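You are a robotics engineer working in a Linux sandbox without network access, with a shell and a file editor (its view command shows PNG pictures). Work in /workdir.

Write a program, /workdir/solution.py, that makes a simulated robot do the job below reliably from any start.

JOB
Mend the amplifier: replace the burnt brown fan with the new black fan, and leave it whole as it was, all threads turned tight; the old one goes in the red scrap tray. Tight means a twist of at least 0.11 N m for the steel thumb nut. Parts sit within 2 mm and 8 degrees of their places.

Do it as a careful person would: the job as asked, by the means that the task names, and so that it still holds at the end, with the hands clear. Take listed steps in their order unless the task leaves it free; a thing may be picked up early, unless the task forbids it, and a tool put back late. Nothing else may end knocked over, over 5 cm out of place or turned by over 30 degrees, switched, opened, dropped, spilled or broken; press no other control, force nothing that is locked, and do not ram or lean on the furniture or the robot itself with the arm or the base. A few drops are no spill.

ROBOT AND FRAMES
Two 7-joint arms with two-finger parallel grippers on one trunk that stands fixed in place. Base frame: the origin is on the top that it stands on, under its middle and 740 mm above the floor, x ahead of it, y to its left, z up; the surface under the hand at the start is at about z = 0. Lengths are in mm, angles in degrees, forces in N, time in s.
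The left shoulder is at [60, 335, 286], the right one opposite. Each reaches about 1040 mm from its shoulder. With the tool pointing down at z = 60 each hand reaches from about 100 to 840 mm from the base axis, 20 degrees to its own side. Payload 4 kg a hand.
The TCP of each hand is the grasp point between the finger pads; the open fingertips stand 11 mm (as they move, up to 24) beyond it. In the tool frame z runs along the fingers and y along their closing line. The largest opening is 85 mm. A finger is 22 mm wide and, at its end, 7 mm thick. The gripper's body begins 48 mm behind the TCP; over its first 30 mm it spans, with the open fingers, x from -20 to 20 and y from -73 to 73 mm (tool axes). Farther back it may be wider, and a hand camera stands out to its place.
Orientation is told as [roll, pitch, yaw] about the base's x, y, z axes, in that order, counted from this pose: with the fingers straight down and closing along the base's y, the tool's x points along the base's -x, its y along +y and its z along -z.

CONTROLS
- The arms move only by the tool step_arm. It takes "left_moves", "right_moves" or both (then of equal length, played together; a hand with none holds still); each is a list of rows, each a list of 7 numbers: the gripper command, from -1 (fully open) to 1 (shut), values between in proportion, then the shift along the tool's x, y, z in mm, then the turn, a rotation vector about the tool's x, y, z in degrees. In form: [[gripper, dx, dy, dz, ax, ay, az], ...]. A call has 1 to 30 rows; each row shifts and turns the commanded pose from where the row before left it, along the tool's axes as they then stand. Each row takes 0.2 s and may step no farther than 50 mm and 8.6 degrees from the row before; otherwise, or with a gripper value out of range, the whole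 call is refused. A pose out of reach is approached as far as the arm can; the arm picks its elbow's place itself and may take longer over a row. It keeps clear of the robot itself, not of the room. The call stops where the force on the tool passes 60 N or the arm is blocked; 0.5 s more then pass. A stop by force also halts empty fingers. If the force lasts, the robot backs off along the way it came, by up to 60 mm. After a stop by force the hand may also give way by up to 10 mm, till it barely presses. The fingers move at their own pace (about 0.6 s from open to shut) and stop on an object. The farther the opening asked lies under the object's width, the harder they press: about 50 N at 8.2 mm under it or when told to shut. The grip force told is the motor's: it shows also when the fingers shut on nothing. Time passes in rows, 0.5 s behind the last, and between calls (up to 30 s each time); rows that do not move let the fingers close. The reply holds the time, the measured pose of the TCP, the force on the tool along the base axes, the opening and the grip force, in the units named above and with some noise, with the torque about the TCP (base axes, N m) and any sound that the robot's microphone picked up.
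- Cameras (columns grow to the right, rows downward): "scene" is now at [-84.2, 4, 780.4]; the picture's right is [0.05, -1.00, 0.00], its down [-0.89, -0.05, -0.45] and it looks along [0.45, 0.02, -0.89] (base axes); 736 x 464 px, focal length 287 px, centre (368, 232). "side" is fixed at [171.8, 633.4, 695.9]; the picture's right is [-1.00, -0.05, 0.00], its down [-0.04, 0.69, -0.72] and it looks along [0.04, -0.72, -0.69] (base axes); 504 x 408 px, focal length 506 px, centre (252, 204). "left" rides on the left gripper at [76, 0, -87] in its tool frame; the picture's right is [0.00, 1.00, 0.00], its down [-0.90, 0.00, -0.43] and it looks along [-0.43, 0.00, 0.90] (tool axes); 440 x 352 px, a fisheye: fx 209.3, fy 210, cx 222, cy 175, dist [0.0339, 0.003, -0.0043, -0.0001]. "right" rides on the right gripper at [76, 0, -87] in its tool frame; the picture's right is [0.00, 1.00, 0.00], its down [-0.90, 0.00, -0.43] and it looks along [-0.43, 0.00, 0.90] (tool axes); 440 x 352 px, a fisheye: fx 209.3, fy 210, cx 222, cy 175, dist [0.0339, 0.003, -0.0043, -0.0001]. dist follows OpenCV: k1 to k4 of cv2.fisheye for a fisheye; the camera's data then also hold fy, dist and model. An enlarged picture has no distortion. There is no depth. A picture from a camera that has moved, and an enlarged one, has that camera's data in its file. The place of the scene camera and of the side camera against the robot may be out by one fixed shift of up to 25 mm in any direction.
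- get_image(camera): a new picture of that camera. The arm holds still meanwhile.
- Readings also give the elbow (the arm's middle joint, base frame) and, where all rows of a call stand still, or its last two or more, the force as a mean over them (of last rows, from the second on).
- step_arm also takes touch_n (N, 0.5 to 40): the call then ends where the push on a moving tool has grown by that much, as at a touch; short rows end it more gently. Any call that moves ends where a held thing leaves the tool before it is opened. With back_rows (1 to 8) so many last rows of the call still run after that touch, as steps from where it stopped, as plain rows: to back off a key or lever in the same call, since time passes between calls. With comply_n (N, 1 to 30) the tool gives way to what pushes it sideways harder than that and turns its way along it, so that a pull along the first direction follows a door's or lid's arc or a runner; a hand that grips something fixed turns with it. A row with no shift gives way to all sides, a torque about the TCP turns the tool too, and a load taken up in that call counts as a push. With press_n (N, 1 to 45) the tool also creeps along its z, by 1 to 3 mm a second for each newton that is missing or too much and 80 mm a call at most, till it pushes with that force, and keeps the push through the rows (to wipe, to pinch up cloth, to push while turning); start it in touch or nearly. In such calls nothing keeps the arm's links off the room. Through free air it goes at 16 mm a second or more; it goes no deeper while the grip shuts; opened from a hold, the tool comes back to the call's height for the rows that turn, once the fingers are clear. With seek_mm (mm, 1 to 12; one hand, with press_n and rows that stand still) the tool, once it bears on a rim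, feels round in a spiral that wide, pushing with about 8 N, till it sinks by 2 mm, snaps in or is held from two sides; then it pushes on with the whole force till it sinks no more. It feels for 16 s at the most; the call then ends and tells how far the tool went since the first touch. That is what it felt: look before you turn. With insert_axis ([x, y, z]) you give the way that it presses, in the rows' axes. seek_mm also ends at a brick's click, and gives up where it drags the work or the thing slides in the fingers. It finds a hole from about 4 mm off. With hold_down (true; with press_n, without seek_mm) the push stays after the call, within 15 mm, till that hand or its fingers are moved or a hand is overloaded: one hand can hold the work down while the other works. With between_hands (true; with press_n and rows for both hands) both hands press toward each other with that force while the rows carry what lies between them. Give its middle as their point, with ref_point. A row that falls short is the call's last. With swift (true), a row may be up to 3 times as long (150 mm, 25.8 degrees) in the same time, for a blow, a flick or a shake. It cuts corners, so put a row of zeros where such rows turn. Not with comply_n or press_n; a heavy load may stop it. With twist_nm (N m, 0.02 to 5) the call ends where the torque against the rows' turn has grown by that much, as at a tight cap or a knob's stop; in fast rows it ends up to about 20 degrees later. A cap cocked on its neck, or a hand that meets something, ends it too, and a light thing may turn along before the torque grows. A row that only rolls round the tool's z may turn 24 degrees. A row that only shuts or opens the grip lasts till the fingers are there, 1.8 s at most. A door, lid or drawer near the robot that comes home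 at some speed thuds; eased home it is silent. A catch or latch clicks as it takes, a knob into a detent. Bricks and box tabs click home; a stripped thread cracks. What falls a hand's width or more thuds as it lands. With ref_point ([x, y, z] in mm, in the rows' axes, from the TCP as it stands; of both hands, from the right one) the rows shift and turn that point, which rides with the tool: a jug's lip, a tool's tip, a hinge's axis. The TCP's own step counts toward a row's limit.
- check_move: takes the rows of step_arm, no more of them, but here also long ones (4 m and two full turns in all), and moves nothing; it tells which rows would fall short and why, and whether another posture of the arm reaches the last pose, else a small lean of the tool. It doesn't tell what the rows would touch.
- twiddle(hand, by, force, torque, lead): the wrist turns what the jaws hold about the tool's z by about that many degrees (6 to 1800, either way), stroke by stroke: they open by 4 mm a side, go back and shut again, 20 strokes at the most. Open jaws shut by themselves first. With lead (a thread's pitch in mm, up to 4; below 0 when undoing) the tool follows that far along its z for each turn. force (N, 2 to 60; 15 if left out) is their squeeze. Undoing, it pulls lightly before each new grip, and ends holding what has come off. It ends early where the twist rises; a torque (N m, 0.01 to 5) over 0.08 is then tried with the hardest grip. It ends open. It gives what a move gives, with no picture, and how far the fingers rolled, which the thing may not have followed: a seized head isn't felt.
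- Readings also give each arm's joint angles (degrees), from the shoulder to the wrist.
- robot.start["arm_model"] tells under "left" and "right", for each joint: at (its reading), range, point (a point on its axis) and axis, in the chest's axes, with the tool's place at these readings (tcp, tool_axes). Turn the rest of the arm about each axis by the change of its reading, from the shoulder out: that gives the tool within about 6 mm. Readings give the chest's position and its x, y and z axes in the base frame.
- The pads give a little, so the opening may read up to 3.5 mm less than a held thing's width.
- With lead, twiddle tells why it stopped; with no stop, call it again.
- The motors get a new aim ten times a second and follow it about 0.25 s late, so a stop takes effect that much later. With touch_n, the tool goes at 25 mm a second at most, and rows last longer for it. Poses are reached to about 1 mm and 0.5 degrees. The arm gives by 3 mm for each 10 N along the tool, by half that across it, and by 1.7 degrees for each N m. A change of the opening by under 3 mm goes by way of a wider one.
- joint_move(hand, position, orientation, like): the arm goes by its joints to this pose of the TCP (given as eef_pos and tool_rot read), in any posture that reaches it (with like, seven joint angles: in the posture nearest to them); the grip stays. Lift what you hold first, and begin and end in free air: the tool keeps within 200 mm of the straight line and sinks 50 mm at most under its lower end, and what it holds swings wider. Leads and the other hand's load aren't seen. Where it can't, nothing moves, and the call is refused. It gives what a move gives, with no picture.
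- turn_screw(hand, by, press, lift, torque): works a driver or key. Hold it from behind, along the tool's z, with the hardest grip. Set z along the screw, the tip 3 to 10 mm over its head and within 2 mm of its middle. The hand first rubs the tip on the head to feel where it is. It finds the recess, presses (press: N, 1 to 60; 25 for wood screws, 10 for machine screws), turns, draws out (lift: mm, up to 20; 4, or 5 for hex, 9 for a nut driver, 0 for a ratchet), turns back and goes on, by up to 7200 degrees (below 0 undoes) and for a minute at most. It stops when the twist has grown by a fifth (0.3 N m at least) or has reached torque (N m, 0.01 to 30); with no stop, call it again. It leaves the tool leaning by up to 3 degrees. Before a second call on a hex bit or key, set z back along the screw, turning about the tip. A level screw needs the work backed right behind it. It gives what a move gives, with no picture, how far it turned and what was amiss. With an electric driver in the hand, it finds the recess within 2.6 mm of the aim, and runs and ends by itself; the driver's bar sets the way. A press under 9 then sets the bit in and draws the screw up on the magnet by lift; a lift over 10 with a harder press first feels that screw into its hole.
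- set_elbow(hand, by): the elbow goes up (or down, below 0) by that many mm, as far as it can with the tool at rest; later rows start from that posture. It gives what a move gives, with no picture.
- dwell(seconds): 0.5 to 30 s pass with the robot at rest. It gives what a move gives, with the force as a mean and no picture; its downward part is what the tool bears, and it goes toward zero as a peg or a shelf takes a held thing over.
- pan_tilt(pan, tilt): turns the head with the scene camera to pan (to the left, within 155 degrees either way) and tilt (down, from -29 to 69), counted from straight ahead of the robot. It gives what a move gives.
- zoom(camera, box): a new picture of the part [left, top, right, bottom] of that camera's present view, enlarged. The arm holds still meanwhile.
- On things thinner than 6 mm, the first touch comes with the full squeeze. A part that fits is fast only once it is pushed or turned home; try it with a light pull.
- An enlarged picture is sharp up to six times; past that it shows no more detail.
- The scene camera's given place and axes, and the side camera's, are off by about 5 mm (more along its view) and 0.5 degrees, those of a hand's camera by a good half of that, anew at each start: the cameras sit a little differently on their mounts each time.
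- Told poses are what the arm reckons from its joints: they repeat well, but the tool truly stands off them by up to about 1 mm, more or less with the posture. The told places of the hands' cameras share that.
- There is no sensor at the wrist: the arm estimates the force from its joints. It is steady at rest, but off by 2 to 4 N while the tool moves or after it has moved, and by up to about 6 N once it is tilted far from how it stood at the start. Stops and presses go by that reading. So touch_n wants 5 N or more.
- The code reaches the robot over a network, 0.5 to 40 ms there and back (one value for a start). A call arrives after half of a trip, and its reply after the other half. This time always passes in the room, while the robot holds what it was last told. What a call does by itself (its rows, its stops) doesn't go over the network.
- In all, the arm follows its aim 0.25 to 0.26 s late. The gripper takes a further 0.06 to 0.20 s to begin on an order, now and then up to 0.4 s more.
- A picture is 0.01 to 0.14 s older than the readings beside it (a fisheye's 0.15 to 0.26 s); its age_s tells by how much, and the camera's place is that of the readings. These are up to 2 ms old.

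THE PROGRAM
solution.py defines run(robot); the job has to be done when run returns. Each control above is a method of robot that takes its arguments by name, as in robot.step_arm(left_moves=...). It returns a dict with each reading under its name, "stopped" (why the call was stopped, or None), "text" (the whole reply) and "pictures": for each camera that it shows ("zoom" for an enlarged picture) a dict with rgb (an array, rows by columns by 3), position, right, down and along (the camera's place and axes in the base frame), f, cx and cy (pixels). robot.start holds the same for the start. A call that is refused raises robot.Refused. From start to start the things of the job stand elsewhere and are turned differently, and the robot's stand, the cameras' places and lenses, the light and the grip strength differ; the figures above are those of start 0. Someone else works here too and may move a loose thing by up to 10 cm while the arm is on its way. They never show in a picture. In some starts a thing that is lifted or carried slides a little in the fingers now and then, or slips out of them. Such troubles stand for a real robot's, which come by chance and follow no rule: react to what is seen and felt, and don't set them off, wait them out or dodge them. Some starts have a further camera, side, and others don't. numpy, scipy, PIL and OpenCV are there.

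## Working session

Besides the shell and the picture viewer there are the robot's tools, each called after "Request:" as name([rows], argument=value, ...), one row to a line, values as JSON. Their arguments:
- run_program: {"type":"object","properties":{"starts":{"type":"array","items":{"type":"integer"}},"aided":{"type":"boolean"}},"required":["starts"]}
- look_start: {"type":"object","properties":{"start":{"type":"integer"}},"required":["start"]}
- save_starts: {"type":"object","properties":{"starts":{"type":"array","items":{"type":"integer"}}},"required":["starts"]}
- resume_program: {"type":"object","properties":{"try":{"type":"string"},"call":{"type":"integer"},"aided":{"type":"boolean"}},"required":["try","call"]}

Start 0 reads:
time: 0.0
left_eef_pos: [427.3, 171.4, 371.2]
left_tool_rot: [0.0, -0.1, 0.0]
left_wrist_force: [0.0, 0.0, 0.0]
left_wrist_torque: [0.0, 0.0, 0.0]
left_finger_gap: 85.1
left_grasp_force: 0.1
left_joint angles: [-3.1, 14.7, -35.4, 80.5, 8.5, 87.4, 148.3]
left_elbow: [163.0, 341.9, 694.0]
right_eef_pos: [447.0, -110.4, 298.1]
right_tool_rot: [0.1, -0.3, -0.1]
right_wrist_force: [0.0, 0.0, 0.0]
right_wrist_torque: [0.0, 0.0, 0.0]
right_finger_gap: 85.1
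right_grasp_force: 0.1
right_joint angles: [7.5, 22.5, -32.6, 83.9, 12.3, 76.9, 139.2]
right_elbow: [216.9, -316.1, 676.0]
chest position: [-0.2, -0.0, 285.5]
chest axes: [[1.0, 0.0, 0.0], [0.0, 1.0, 0.0], [0.0, 0.0, 1.0]]
head pan, tilt: [3.0, 63.1]
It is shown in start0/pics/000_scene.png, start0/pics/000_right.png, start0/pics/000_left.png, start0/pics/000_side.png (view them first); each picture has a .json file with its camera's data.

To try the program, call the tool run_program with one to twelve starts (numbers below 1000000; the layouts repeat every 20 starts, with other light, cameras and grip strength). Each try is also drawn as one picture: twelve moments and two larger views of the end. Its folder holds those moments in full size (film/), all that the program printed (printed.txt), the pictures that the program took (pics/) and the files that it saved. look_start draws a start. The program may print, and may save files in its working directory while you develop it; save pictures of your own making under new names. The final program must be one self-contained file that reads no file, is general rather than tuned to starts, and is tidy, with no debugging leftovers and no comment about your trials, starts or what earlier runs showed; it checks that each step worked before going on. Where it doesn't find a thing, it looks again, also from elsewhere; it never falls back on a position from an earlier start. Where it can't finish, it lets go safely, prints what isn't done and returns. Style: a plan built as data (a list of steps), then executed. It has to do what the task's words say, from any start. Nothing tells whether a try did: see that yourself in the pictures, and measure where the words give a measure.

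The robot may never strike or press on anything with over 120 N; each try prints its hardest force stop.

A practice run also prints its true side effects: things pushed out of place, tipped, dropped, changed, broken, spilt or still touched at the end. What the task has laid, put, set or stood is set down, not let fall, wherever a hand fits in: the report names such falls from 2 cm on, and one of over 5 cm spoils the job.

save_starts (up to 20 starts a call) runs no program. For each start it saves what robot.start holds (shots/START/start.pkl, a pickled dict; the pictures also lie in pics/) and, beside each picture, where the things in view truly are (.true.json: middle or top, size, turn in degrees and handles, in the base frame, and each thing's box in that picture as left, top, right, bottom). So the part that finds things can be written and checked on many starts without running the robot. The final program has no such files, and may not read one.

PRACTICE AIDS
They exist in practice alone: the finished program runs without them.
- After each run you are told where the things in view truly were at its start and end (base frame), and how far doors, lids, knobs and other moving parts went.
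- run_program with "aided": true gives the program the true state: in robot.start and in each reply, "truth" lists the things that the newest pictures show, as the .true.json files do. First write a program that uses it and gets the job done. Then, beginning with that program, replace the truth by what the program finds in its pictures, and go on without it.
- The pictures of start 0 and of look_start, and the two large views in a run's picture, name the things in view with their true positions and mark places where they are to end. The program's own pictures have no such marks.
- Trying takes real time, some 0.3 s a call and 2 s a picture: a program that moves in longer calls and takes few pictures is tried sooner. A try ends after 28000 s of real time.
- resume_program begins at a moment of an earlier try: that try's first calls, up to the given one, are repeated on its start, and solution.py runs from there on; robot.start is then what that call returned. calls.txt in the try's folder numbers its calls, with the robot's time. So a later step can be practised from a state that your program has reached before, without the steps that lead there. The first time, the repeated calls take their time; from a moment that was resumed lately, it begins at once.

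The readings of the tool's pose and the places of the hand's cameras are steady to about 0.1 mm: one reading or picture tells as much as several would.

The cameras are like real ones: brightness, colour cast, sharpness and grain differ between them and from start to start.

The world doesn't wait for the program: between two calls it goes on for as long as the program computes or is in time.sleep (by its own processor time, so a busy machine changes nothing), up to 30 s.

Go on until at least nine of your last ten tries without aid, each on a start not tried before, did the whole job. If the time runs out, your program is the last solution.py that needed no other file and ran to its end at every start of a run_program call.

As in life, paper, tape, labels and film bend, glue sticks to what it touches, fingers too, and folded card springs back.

```bash
cd /workdir; ls -laR . | head -50; cat start0/pics/*.json; nproc; free -g; python3 -c "import cv2, numpy, scipy; print(cv2.__version__, numpy.__version__, scipy.__version__)"
```

```text
.:
total 16
drwxr-xr-x  4 agent agent 4096 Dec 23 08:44 .
drwxr-xr-x 22 root  root  4096 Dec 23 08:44 ..
drwxr-xr-x  2 agent agent 4096 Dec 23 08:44 pics
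drwxr-xr-x  3 agent agent 4096 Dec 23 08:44 start0

./pics:
total 8
drwxr-xr-x 2 agent agent 4096 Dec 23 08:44 .
drwxr-xr-x 4 agent agent 4096 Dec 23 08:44 ..

./start0:
total 12
drwxr-xr-x 3 agent agent 4096 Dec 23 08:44 .
drwxr-xr-x 4 agent agent 4096 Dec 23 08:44 ..
drwxr-xr-x 2 agent agent 4096 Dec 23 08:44 pics

./start0/pics:
total 1144
drwxr-xr-x 2 agent agent   4096 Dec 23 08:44 .
drwxr-xr-x 3 agent agent   4096 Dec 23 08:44 ..
-rw-r--r-- 1 agent agent    269 Jan  1  1970 000_left.json
-rw-r--r-- 1 agent agent 240787 Jan  1  1970 000_left.png
-rw-r--r-- 1 agent agent    270 Jan  1  1970 000_right.json
-rw-r--r-- 1 agent agent 201727 Jan  1  1970 000_right.png
-rw-r--r-- 1 agent agent    192 Jan  1  1970 000_scene.json
-rw-r--r-- 1 agent agent 458808 Jan  1  1970 000_scene.png
-rw-r--r-- 1 agent agent    196 Jan  1  1970 000_side.json
-rw-r--r-- 1 agent agent 236314 Jan  1  1970 000_side.png
{"position": [350.6, 171.3, 458.2], "right": [0.0013, 1.0, -0.0006], "down": [0.9012, -0.0009, 0.4333], "along": [0.4333, -0.001, -0.9012], "f": 209.3, "cx": 222.0, "cy": 175.0, "fy": 210.0, "dist": [0.0339, 0.003, -0.0043, -0.0001], "model": "fisheye", "age_s": 0.162}{"position": [369.9, -111.0, 384.1], "right": [0.0025, 1.0, 0.0008], "down": [0.8997, -0.0026, 0.4365], "along": [0.4365, -0.0004, -0.8998], "f": 209.3, "cx": 222.0, "cy": 175.0, "fy": 210.0, "dist": [0.0339, 0.003, -0.0043, -0.0001], "model": "fisheye", "age_s": 0.217}{"position": [-84.2, 4.0, 780.4], "right": [0.0529, -0.9986, 0.0], "down": [-0.8905, -0.0472, -0.4525], "along": [0.4518, 0.024, -0.8918], "f": 286.7, "cx": 368.0, "cy": 232.0, "age_s": 0.037}{"position": [171.8, 633.4, 695.9], "right": [-0.9985, -0.0543, 0.0], "down": [-0.0375, 0.6906, -0.7222], "along": [0.0392, -0.7212, -0.6917], "f": 506.5, "cx":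 252.0, "cy": 204.0, "age_s": 0.027}2
               total        used        free      shared  buff/cache   available
Mem:               3           0           3           0           0           3
Swap:              0           0           0
4.12.0 2.3.5 1.16.1
```

View /workdir/start0/pics/000_scene.png

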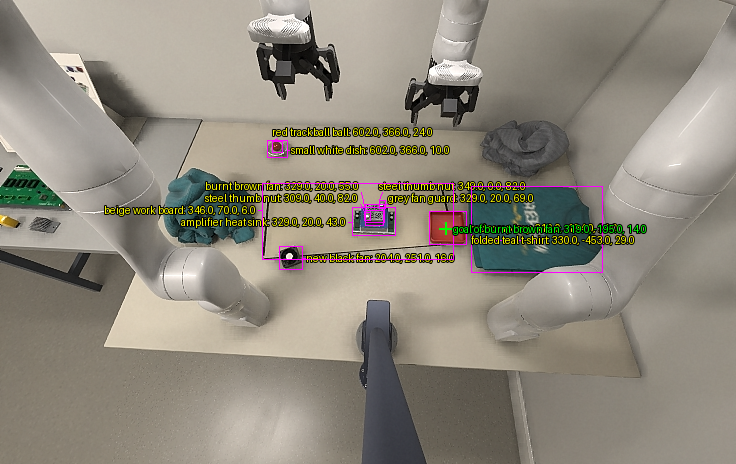

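View /workdir/start0/pics/000_right.png

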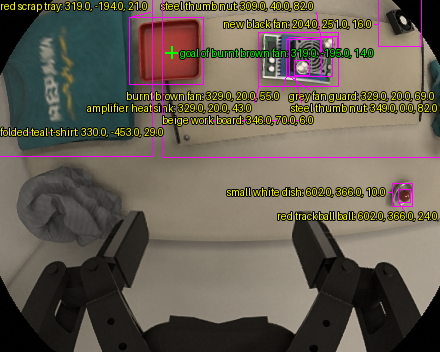

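View /workdir/start0/pics/000_left.png

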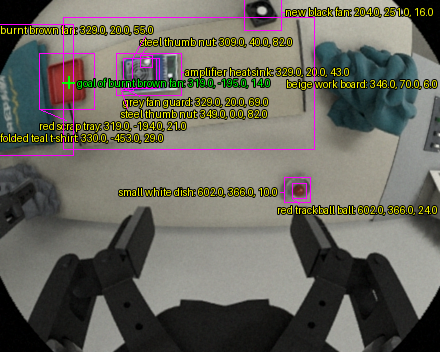

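View /workdir/start0/pics/000_side.png

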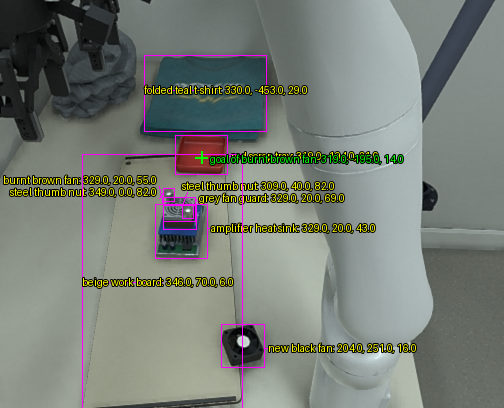

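Request:
save_starts(starts=[0,1,2,3,4,5,6,7,8,9,10,11,12,13,14,15,16,17,18,19])

```text
shots/0: start.pkl, pics/000_scene.true.json, pics/000_right.true.json, pics/000_left.true.json, pics/000_side.true.json
shots/1: start.pkl, pics/000_scene.true.json, pics/000_right.true.json, pics/000_left.true.json, pics/000_side.true.json
shots/2: start.pkl, pics/000_scene.true.json, pics/000_right.true.json, pics/000_left.true.json, pics/000_side.true.json
shots/3: start.pkl, pics/000_scene.true.json, pics/000_right.true.json, pics/000_left.true.json, pics/000_side.true.json
shots/4: start.pkl, pics/000_scene.true.json, pics/000_right.true.json, pics/000_left.true.json, pics/000_side.true.json
shots/5: start.pkl, pics/000_scene.true.json, pics/000_right.true.json, pics/000_left.true.json, pics/000_side.true.json
shots/6: start.pkl, pics/000_scene.true.json, pics/000_right.true.json, pics/000_left.true.json, pics/000_side.true.json
shots/7: start.pkl, pics/000_scene.true.json, pics/000_right.true.json, pics/000_left.true.json, pics/000_side.true.json
shots/8: start.pkl, pics/000_scene.true.json, pics/000_right.true.json, pics/000_left.true.json, pics/000_side.true.json
shots/9: start.pkl, pics/000_scene.true.json, pics/000_right.true.json, pics/000_left.true.json, pics/000_side.true.json
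shots/10: start.pkl, pics/000_scene.true.json, pics/000_right.true.json, pics/000_left.true.json, pics/000_side.true.json
shots/11: start.pkl, pics/000_scene.true.json, pics/000_right.true.json, pics/000_left.true.json, pics/000_side.true.json
shots/12: start.pkl, pics/000_scene.true.json, pics/000_right.true.json, pics/000_left.true.json, pics/000_side.true.json
shots/13: start.pkl, pics/000_scene.true.json, pics/000_right.true.json, pics/000_left.true.json, pics/000_side.true.json
shots/14: start.pkl, pics/000_scene.true.json, pics/000_right.true.json, pics/000_left.true.json, pics/000_side.true.json
shots/15: start.pkl, pics/000_scene.true.json, pics/000_right.true.json, pics/000_left.true.json, pics/000_side.true.json
shots/16: start.pkl, pics/000_scene.true.json, pics/000_right.true.json, pics/000_left.true.json, pics/000_side.true.json
shots/17: start.pkl, pics/000_scene.true.json, pics/000_right.true.json, pics/000_left.true.json, pics/000_side.true.json
shots/18: start.pkl, pics/000_scene.true.json, pics/000_right.true.json, pics/000_left.true.json, pics/000_side.true.json
shots/19: start.pkl, pics/000_scene.true.json, pics/000_right.true.json, pics/000_left.true.json, pics/000_side.true.json
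```

```bash
cd /workdir; ls shots/0 shots/0/pics; cat shots/0/pics/000_scene.true.json; python3 -c "
import pickle
d=pickle.load(open('shots/0/start.pkl','rb'))
for k,v in d.items():
    if k=='pictures':
        for c,p in v.items(): print(c,{a:(b if a!='rgb' else b.shape) for a,b in p.items()})
    else: print(k,repr(v))
"
```

```text
shots/0:
pics
start.pkl

shots/0/pics:
000_left.json
000_left.png
000_left.true.json
000_right.json
000_right.png
000_right.true.json
000_scene.json
000_scene.png
000_scene.true.json
000_side.json
000_side.png
000_side.true.json
{"time_s": 0.0, "things": [{"name": "new black fan", "centre": [204.0, 251.0, 16.0], "size": [50.0, 50.0, 20.0], "yaw": 114.0, "tilt": 11, "foot_top_z": [0.0, 32.0], "box": [279, 246, 302, 269]}, {"name": "grey fan guard", "centre": [329.0, 20.0, 69.0], "size": [50.0, 50.0, 8.0], "yaw": -90.0, "tilt": 0, "foot_top_z": [65.0, 73.0], "box": [365, 204, 384, 222]}, {"name": "steel thumb nut", "centre": [309.0, 40.0, 82.0], "size": [18.0, 18.0, 18.0], "yaw": -90.0, "tilt": 0, "foot_top_z": [73.0, 91.0], "box": [364, 212, 370, 220]}, {"name": "steel thumb nut", "centre": [349.0, 0.0, 82.0], "size": [18.0, 18.0, 18.0], "yaw": -90.0, "tilt": 0, "foot_top_z": [73.0, 91.0], "box": [379, 200, 385, 208]}, {"name": "burnt brown fan", "centre": [329.0, 20.0, 55.0], "size": [50.0, 50.0, 20.0], "yaw": -90.0, "tilt": 0, "foot_top_z": [45.0, 65.0], "box": [365, 210, 383, 225]}, {"name": "red scrap tray", "top": [319.0, -195.0, 14.0], "size": [92.0, 92.0], "yaw": -90.0}, {"name": "red scrap tray", "centre": [319.0, -194.0, 21.0], "size": [100.0, 100.0, 22.0], "yaw": -90.0, "tilt": 3, "foot_top_z": [7.0, 35.0], "box": [429, 211, 466, 244]}, {"name": "amplifier heat sink", "centre": [329.0, 20.0, 43.0], "size": [124.0, 76.0, 72.0],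 "yaw": -90.0, "tilt": 0, "foot_top_z": [7.0, 80.0], "box": [352, 207, 395, 235]}, {"name": "beige work board", "centre": [346.0, 70.0, 6.0], "size": [560.0, 220.0, 11.0], "yaw": -82.0, "tilt": 0, "foot_top_z": [0.0, 11.0], "box": [262, 183, 453, 259]}, {"name": "red trackball ball", "centre": [602.0, 366.0, 24.0], "size": [34.0, 34.0, 34.0], "yaw": -6.0, "tilt": 0, "foot_top_z": [7.0, 41.0], "box": [272, 141, 282, 152]}, {"name": "small white dish", "centre": [602.0, 366.0, 10.0], "size": [70.0, 68.0, 19.0], "yaw": -6.0, "tilt": 0, "foot_top_z": [0.0, 19.0], "box": [267, 140, 287, 157]}, {"name": "folded teal t-shirt", "centre": [330.0, -453.0, 29.0], "size": [286.0, 372.0, 20.0], "yaw": -179.0, "tilt": 0, "foot_top_z": [20.0, 39.0], "box": [471, 186, 602, 272]}]}stopped None
text 'time: 0.0\nleft_eef_pos: [427.3, 171.4, 371.2]\nleft_tool_rot: [0.0, -0.1, 0.0]\nleft_wrist_force: [0.0, 0.0, 0.0]\nleft_wrist_torque: [0.0, 0.0, 0.0]\nleft_finger_gap: 85.1\nleft_grasp_force: 0.1\nleft_joint angles: [-3.1, 14.7, -35.4, 80.5, 8.5, 87.4, 148.3]\nleft_elbow: [163.0, 341.9, 694.0]\nright_eef_pos: [447.0, -110.4, 298.1]\nright_tool_rot: [0.1, -0.3, -0.1]\nright_wrist_force: [0.0, 0.0, 0.0]\nright_wrist_torque: [0.0, 0.0, 0.0]\nright_finger_gap: 85.1\nright_grasp_force: 0.1\nright_joint angles: [7.5, 22.5, -32.6, 83.9, 12.3, 76.9, 139.2]\nright_elbow: [216.9, -316.1, 676.0]\nchest position: [-0.2, -0.0, 285.5]\nchest axes: [[1.0, 0.0, 0.0], [0.0, 1.0, 0.0], [0.0, 0.0, 1.0]]\nhead pan, tilt: [3.0, 63.1]'
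time 0.0
left_eef_pos [427.3, 171.4, 371.2]
left_tool_rot [0.0, -0.1, 0.0]
left_wrist_force [0.0, 0.0, 0.0]
left_wrist_torque [0.0, 0.0, 0.0]
left_finger_gap 85.1
left_grasp_force 0.1
left_joint angles [-3.1, 14.7, -35.4, 80.5, 8.5, 87.4, 148.3]
left_elbow [163.0, 341.9, 694.0]
right_eef_pos [447.0, -110.4, 298.1]
right_tool_rot [0.1, -0.3, -0.1]
right_wrist_force [0.0, 0.0, 0.0]
right_wrist_torque [0.0, 0.0, 0.0]
right_finger_gap 85.1
right_grasp_force 0.1
right_joint angles [7.5, 22.5, -32.6, 83.9, 12.3, 76.9, 139.2]
right_elbow [216.9, -316.1, 676.0]
chest position [-0.2, -0.0, 285.5]
chest axes [[1.0, 0.0, 0.0], [0.0, 1.0, 0.0], [0.0, 0.0, 1.0]]
head pan, tilt [3.0, 63.1]
scene {'position': array([-84.2,   4. , 780.4]), 'right': array([ 0.0529, -0.9986,  0.    ]), 'down': array([-0.8905, -0.0472, -0.4525]), 'along': array([ 0.4518,  0.024 , -0.8918]), 'f': 286.7, 'cx': 368.0, 'cy': 232.0, 'age_s': 0.037, 'rgb': (464, 736, 3)}
right {'position': array([ 369.9, -111. ,  384.1]), 'right': array([2.5e-03, 1.0e+00, 8.0e-04]), 'down': array([ 0.8997, -0.0026,  0.4365]), 'along': array([ 4.365e-01, -4.000e-04, -8.998e-01]), 'f': 209.3, 'cx': 222.0, 'cy': 175.0, 'fy': 210.0, 'dist': array([ 0.0339,  0.003 , -0.0043, -0.0001]), 'model': 'fisheye', 'age_s': 0.217, 'rgb': (352, 440, 3)}
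left {'position': array([350.6, 171.3, 458.2]), 'right': array([ 1.3e-03,  1.0e+00, -6.0e-04]), 'down': array([ 9.012e-01, -9.000e-04,  4.333e-01]), 'along': array([ 0.4333, -0.001 , -0.9012]), 'f': 209.3, 'cx': 222.0, 'cy': 175.0, 'fy': 210.0, 'dist': array([ 0.0339,  0.003 , -0.0043, -0.0001]), 'model': 'fisheye', 'age_s': 0.162, 'rgb': (352, 440, 3)}
side {'position': array([171.8, 633.4, 695.9]), 'right': array([-0.9985, -0.0543,  0.    ]), 'down': array([-0.0375,  0.6906, -0.7222]), 'along': array([ 0.0392, -0.7212, -0.6917]), 'f': 506.5, 'cx': 252.0, 'cy': 204.0, 'age_s': 0.027, 'rgb': (408, 504, 3)}
arm_model {'left': {'at': [-3.12, 14.74, -35.36, 80.46, 8.52, 87.37, 148.26], 'range': [[-175.0, 175.0], [-126.0, 126.0], [-175.0, 175.0], [2.0, 145.0], [-175.0, 175.0], [-117.0, 117.0], [-175.0, 175.0]], 'point': [[60.0, 330.0, -128.3], [59.7, 335.4, 0.0], [112.8, 344.6, 203.5], [163.0, 342.2, 407.9], [336.8, 227.3, 399.6], [426.8, 171.6, 394.9], [427.0, 171.4, 227.5]], 'axis': [[0.0, 0.0, -1.0], [-0.0545, 0.9985, 0.0], [0.254, 0.0139, 0.9671], [0.5144, 0.8448, -0.1472], [0.8498, -0.5252, -0.0443], [0.5257, 0.8507, 0.0007], [0.0018, -0.0003, -1.0]], 'slides': [False, False, False, False, False, False, False], 'tcp': [427.2, 171.3, 85.4], 'tool_axes': [[-1.0, -0.0004, -0.0018], [-0.0004, 1.0, -0.0003], [0.0018, -0.0003, -1.0]]}, 'right': {'at': [7.46, 22.46, -32.57, 83.88, 12.33, 76.93, 139.15], 'range': [[-175.0, 175.0], [-126.0, 126.0], [-175.0, 175.0], [2.0, 145.0], [-175.0, 175.0], [-117.0, 117.0], [-175.0, 175.0]], 'point': [[60.0, -330.0, -128.3], [60.7, -335.3, 0.0], [141.2, -331.2, 194.5], [217.1, -315.9, 390.2], [367.2, -178.3, 345.3], [445.3, -110.7, 321.8], [446.1, -110.4, 154.4]], 'axis': [[0.0, 0.0, 1.0], [-0.1298, 0.9915, 0.0], [-0.3788, -0.0496, -0.9242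], [-0.6027, 0.771, 0.2057], [-0.7387, -0.6366, 0.2217], [-0.6533, 0.7571, -0.0026], [-0.0051, -0.001, 1.0]], 'slides': [False, False, False, False, False, False, False], 'tcp': [446.8, -110.3, 12.3], 'tool_axes': [[-1.0, 0.0011, -0.0051], [0.0011, 1.0, 0.001], [0.0051, 0.001, -1.0]]}}
```

```bash
cd /workdir; cat > tab.py <<'E'
import json,pickle,sys,glob
for s in range(20):
    d=pickle.load(open(f'shots/{s}/start.pkl','rb'))
    print('== start',s,'L',d['left_eef_pos'],d['left_tool_rot'],'R',d['right_eef_pos'],d['right_tool_rot'],d['head pan, tilt'],list(d['pictures']), d['chest position'])
    seen=set()
    for f in sorted(glob.glob(f'shots/{s}/pics/*.true.json')):
        for t in json.load(open(f))['things']:
            k=(t['name'],str(t.get('centre')))
            if k in seen: continue
            seen.add(k)
            if 'top' in t and 'centre' not in t: continue
            print('   ',t['name'],t.get('centre'),t['size'],'yaw',t['yaw'],'tilt',t.get('tilt'),t.get('foot_top_z'), {a:b for a,b in t.items() if a not in('name','centre','size','yaw','tilt','foot_top_z','box')} or '')
E
python3 tab.py
```

```text
== start 0 L [427.3, 171.4, 371.2] [0.0, -0.1, 0.0] R [447.0, -110.4, 298.1] [0.1, -0.3, -0.1] [3.0, 63.1] ['scene', 'right', 'left', 'side'] [-0.2, -0.0, 285.5]
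    new black fan [204.0, 251.0, 16.0] [50.0, 50.0, 20.0] yaw 114.0 tilt 11 [0.0, 32.0] 
    grey fan guard [329.0, 20.0, 69.0] [50.0, 50.0, 8.0] yaw -90.0 tilt 0 [65.0, 73.0] 
    steel thumb nut [309.0, 40.0, 82.0] [18.0, 18.0, 18.0] yaw -90.0 tilt 0 [73.0, 91.0] 
    steel thumb nut [349.0, 0.0, 82.0] [18.0, 18.0, 18.0] yaw -90.0 tilt 0 [73.0, 91.0] 
    burnt brown fan [329.0, 20.0, 55.0] [50.0, 50.0, 20.0] yaw -90.0 tilt 0 [45.0, 65.0] 
    red scrap tray [319.0, -194.0, 21.0] [100.0, 100.0, 22.0] yaw -90.0 tilt 3 [7.0, 35.0] 
    amplifier heat sink [329.0, 20.0, 43.0] [124.0, 76.0, 72.0] yaw -90.0 tilt 0 [7.0, 80.0] 
    beige work board [346.0, 70.0, 6.0] [560.0, 220.0, 11.0] yaw -82.0 tilt 0 [0.0, 11.0] 
    red trackball ball [602.0, 366.0, 24.0] [34.0, 34.0, 34.0] yaw -6.0 tilt 0 [7.0, 41.0] 
    small white dish [602.0, 366.0, 10.0] [70.0, 68.0, 19.0] yaw -6.0 tilt 0 [0.0, 19.0] 
    folded teal t-shirt [330.0, -453.0, 29.0] [286.0, 372.0, 20.0] yaw -179.0 tilt 0 [20.0, 39.0] 
== start 1 L [339.3, 162.3, 380.8] [0.0, 0.0, 0.0] R [442.6, -126.6, 295.7] [0.0, -0.1, -0.1] [5.8, 63.8] ['scene', 'right', 'left', 'side'] [0.0, -0.0, 285.8]
    new black fan [191.0, 212.0, 15.0] [50.0, 50.0, 20.0] yaw -36.0 tilt 8 [0.0, 30.0] 
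    grey fan guard [329.0, 20.0, 69.0] [50.0, 50.0, 8.0] yaw -90.0 tilt 0 [65.0, 73.0] 
    steel thumb nut [309.0, 40.0, 82.0] [18.0, 18.0, 18.0] yaw -90.0 tilt 0 [73.0, 91.0] 
    steel thumb nut [349.0, 0.0, 82.0] [18.0, 18.0, 18.0] yaw -90.0 tilt 0 [73.0, 91.0] 
    burnt brown fan [329.0, 20.0, 55.0] [50.0, 50.0, 20.0] yaw -90.0 tilt 0 [45.0, 65.0] 
    red scrap tray [319.0, -194.0, 20.0] [100.0, 100.0, 22.0] yaw -90.0 tilt 3 [7.0, 34.0] 
    amplifier heat sink [329.0, 20.0, 43.0] [124.0, 76.0, 72.0] yaw -90.0 tilt 0 [7.0, 80.0] 
    beige work board [311.0, 40.0, 6.0] [560.0, 220.0, 11.0] yaw -92.0 tilt 0 [0.0, 11.0] 
    folded teal t-shirt [330.0, -453.0, 29.0] [286.0, 372.0, 20.0] yaw -179.0 tilt 0 [20.0, 39.0] Traceback (most recent call last):
  File "/workdir/tab.py", line 12, in <module>
    print('   ',t['name'],t.get('centre'),t['size'],'yaw',t['yaw'],'tilt',t.get('tilt'),t.get('foot_top_z'), {a:b for a,b in t.items() if a not in('name','centre','size','yaw','tilt','foot_top_z','box')} or '')
                                          ~^^^^^^^^
KeyError: 'size'
```

```bash
cd /workdir; mkdir -p v; python3 -c "
import pickle,numpy as np,cv2
for k in range(0,20,10):
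    ims=[]
    for s in range(k,k+10):
        d=pickle.load(open(f'shots/{s}/start.pkl','rb'))
        im=d['pictures']['scene']['rgb']
        print(s,im.shape,d['pictures']['scene']['f'],d['pictures']['scene']['position'],d['pictures']['left']['rgb'].shape,d['pictures']['left']['f'],d['pictures']['right']['f'])
        im=im[100:340,130:610].copy()
        cv2.putText(im,str(s),(5,20),0,0.7,(255,255,0),2)
        ims.append(im)
    ims+= [ims[0]*0]*2
    m=np.vstack([np.hstack(ims[i:i+3]) for i in range(0,12,3)])
    cv2.imwrite(f'v/m{k}.png',m[:,:,::-1])
"
```

```text
0 (464, 736, 3) 286.7 [-84.2   4.  780.4] (352, 440, 3) 209.3 209.3
1 (464, 736, 3) 327.7 [-85.5   7.5 779.5] (352, 440, 3) 209.3 209.3
2 (464, 736, 3) 380.1 [-84.1  -7.8 780.6] (352, 440, 3) 209.3 209.3
3 (464, 736, 3) 325.5 [-82.3 -11.4 782.5] (352, 440, 3) 209.3 209.3
4 (464, 736, 3) 291.3 [-85.7 -12.8 779.9] (352, 440, 3) 209.3 209.3
5 (464, 736, 3) 320.2 [-8.000e+01  1.000e-01  7.838e+02] (352, 440, 3) 209.3 209.3
6 (464, 736, 3) 330.0 [-78.6   8.7 785.5] (352, 440, 3) 209.3 209.3
7 (464, 736, 3) 317.2 [-77.2  16.2 787.9] (352, 440, 3) 209.3 209.3
8 (464, 736, 3) 350.9 [-84.1  -3.1 780.5] (352, 440, 3) 209.3 209.3
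9 (464, 736, 3) 362.2 [-109.6  -49.2  776.2] (352, 440, 3) 209.3 209.3
10 (464, 736, 3) 380.4 [-96.8 -20.1 773.4] (352, 440, 3) 209.3 209.3
11 (464, 736, 3) 298.2 [-85.5  16.6 780.8] (352, 440, 3) 209.3 209.3
12 (464, 736, 3) 282.3 [-68.5 -33.2 802.7] (352, 440, 3) 209.3 209.3
13 (464, 736, 3) 319.1 [-80.6   6.1 783.5] (352, 440, 3) 209.3 209.3
14 (464, 736, 3) 284.5 [-89.2 -12.7 777.3] (352, 440, 3) 209.3 209.3
15 (464, 736, 3) 306.7 [-89.7 -12.4 776.9] (352, 440, 3) 209.3 209.3
16 (464, 736, 3) 282.4 [-82.2  13.3 782.8] (352, 440, 3) 209.3 209.3
17 (464, 736, 3) 286.0 [-85.9  10.  779.5] (352, 440, 3) 209.3 209.3
18 (464, 736, 3) 335.9 [-93.1  17.4 775.3] (352, 440, 3) 209.3 209.3
19 (464, 736, 3) 300.2 [-79.7  41.7 794.3] (352, 440, 3) 209.3 209.3
```

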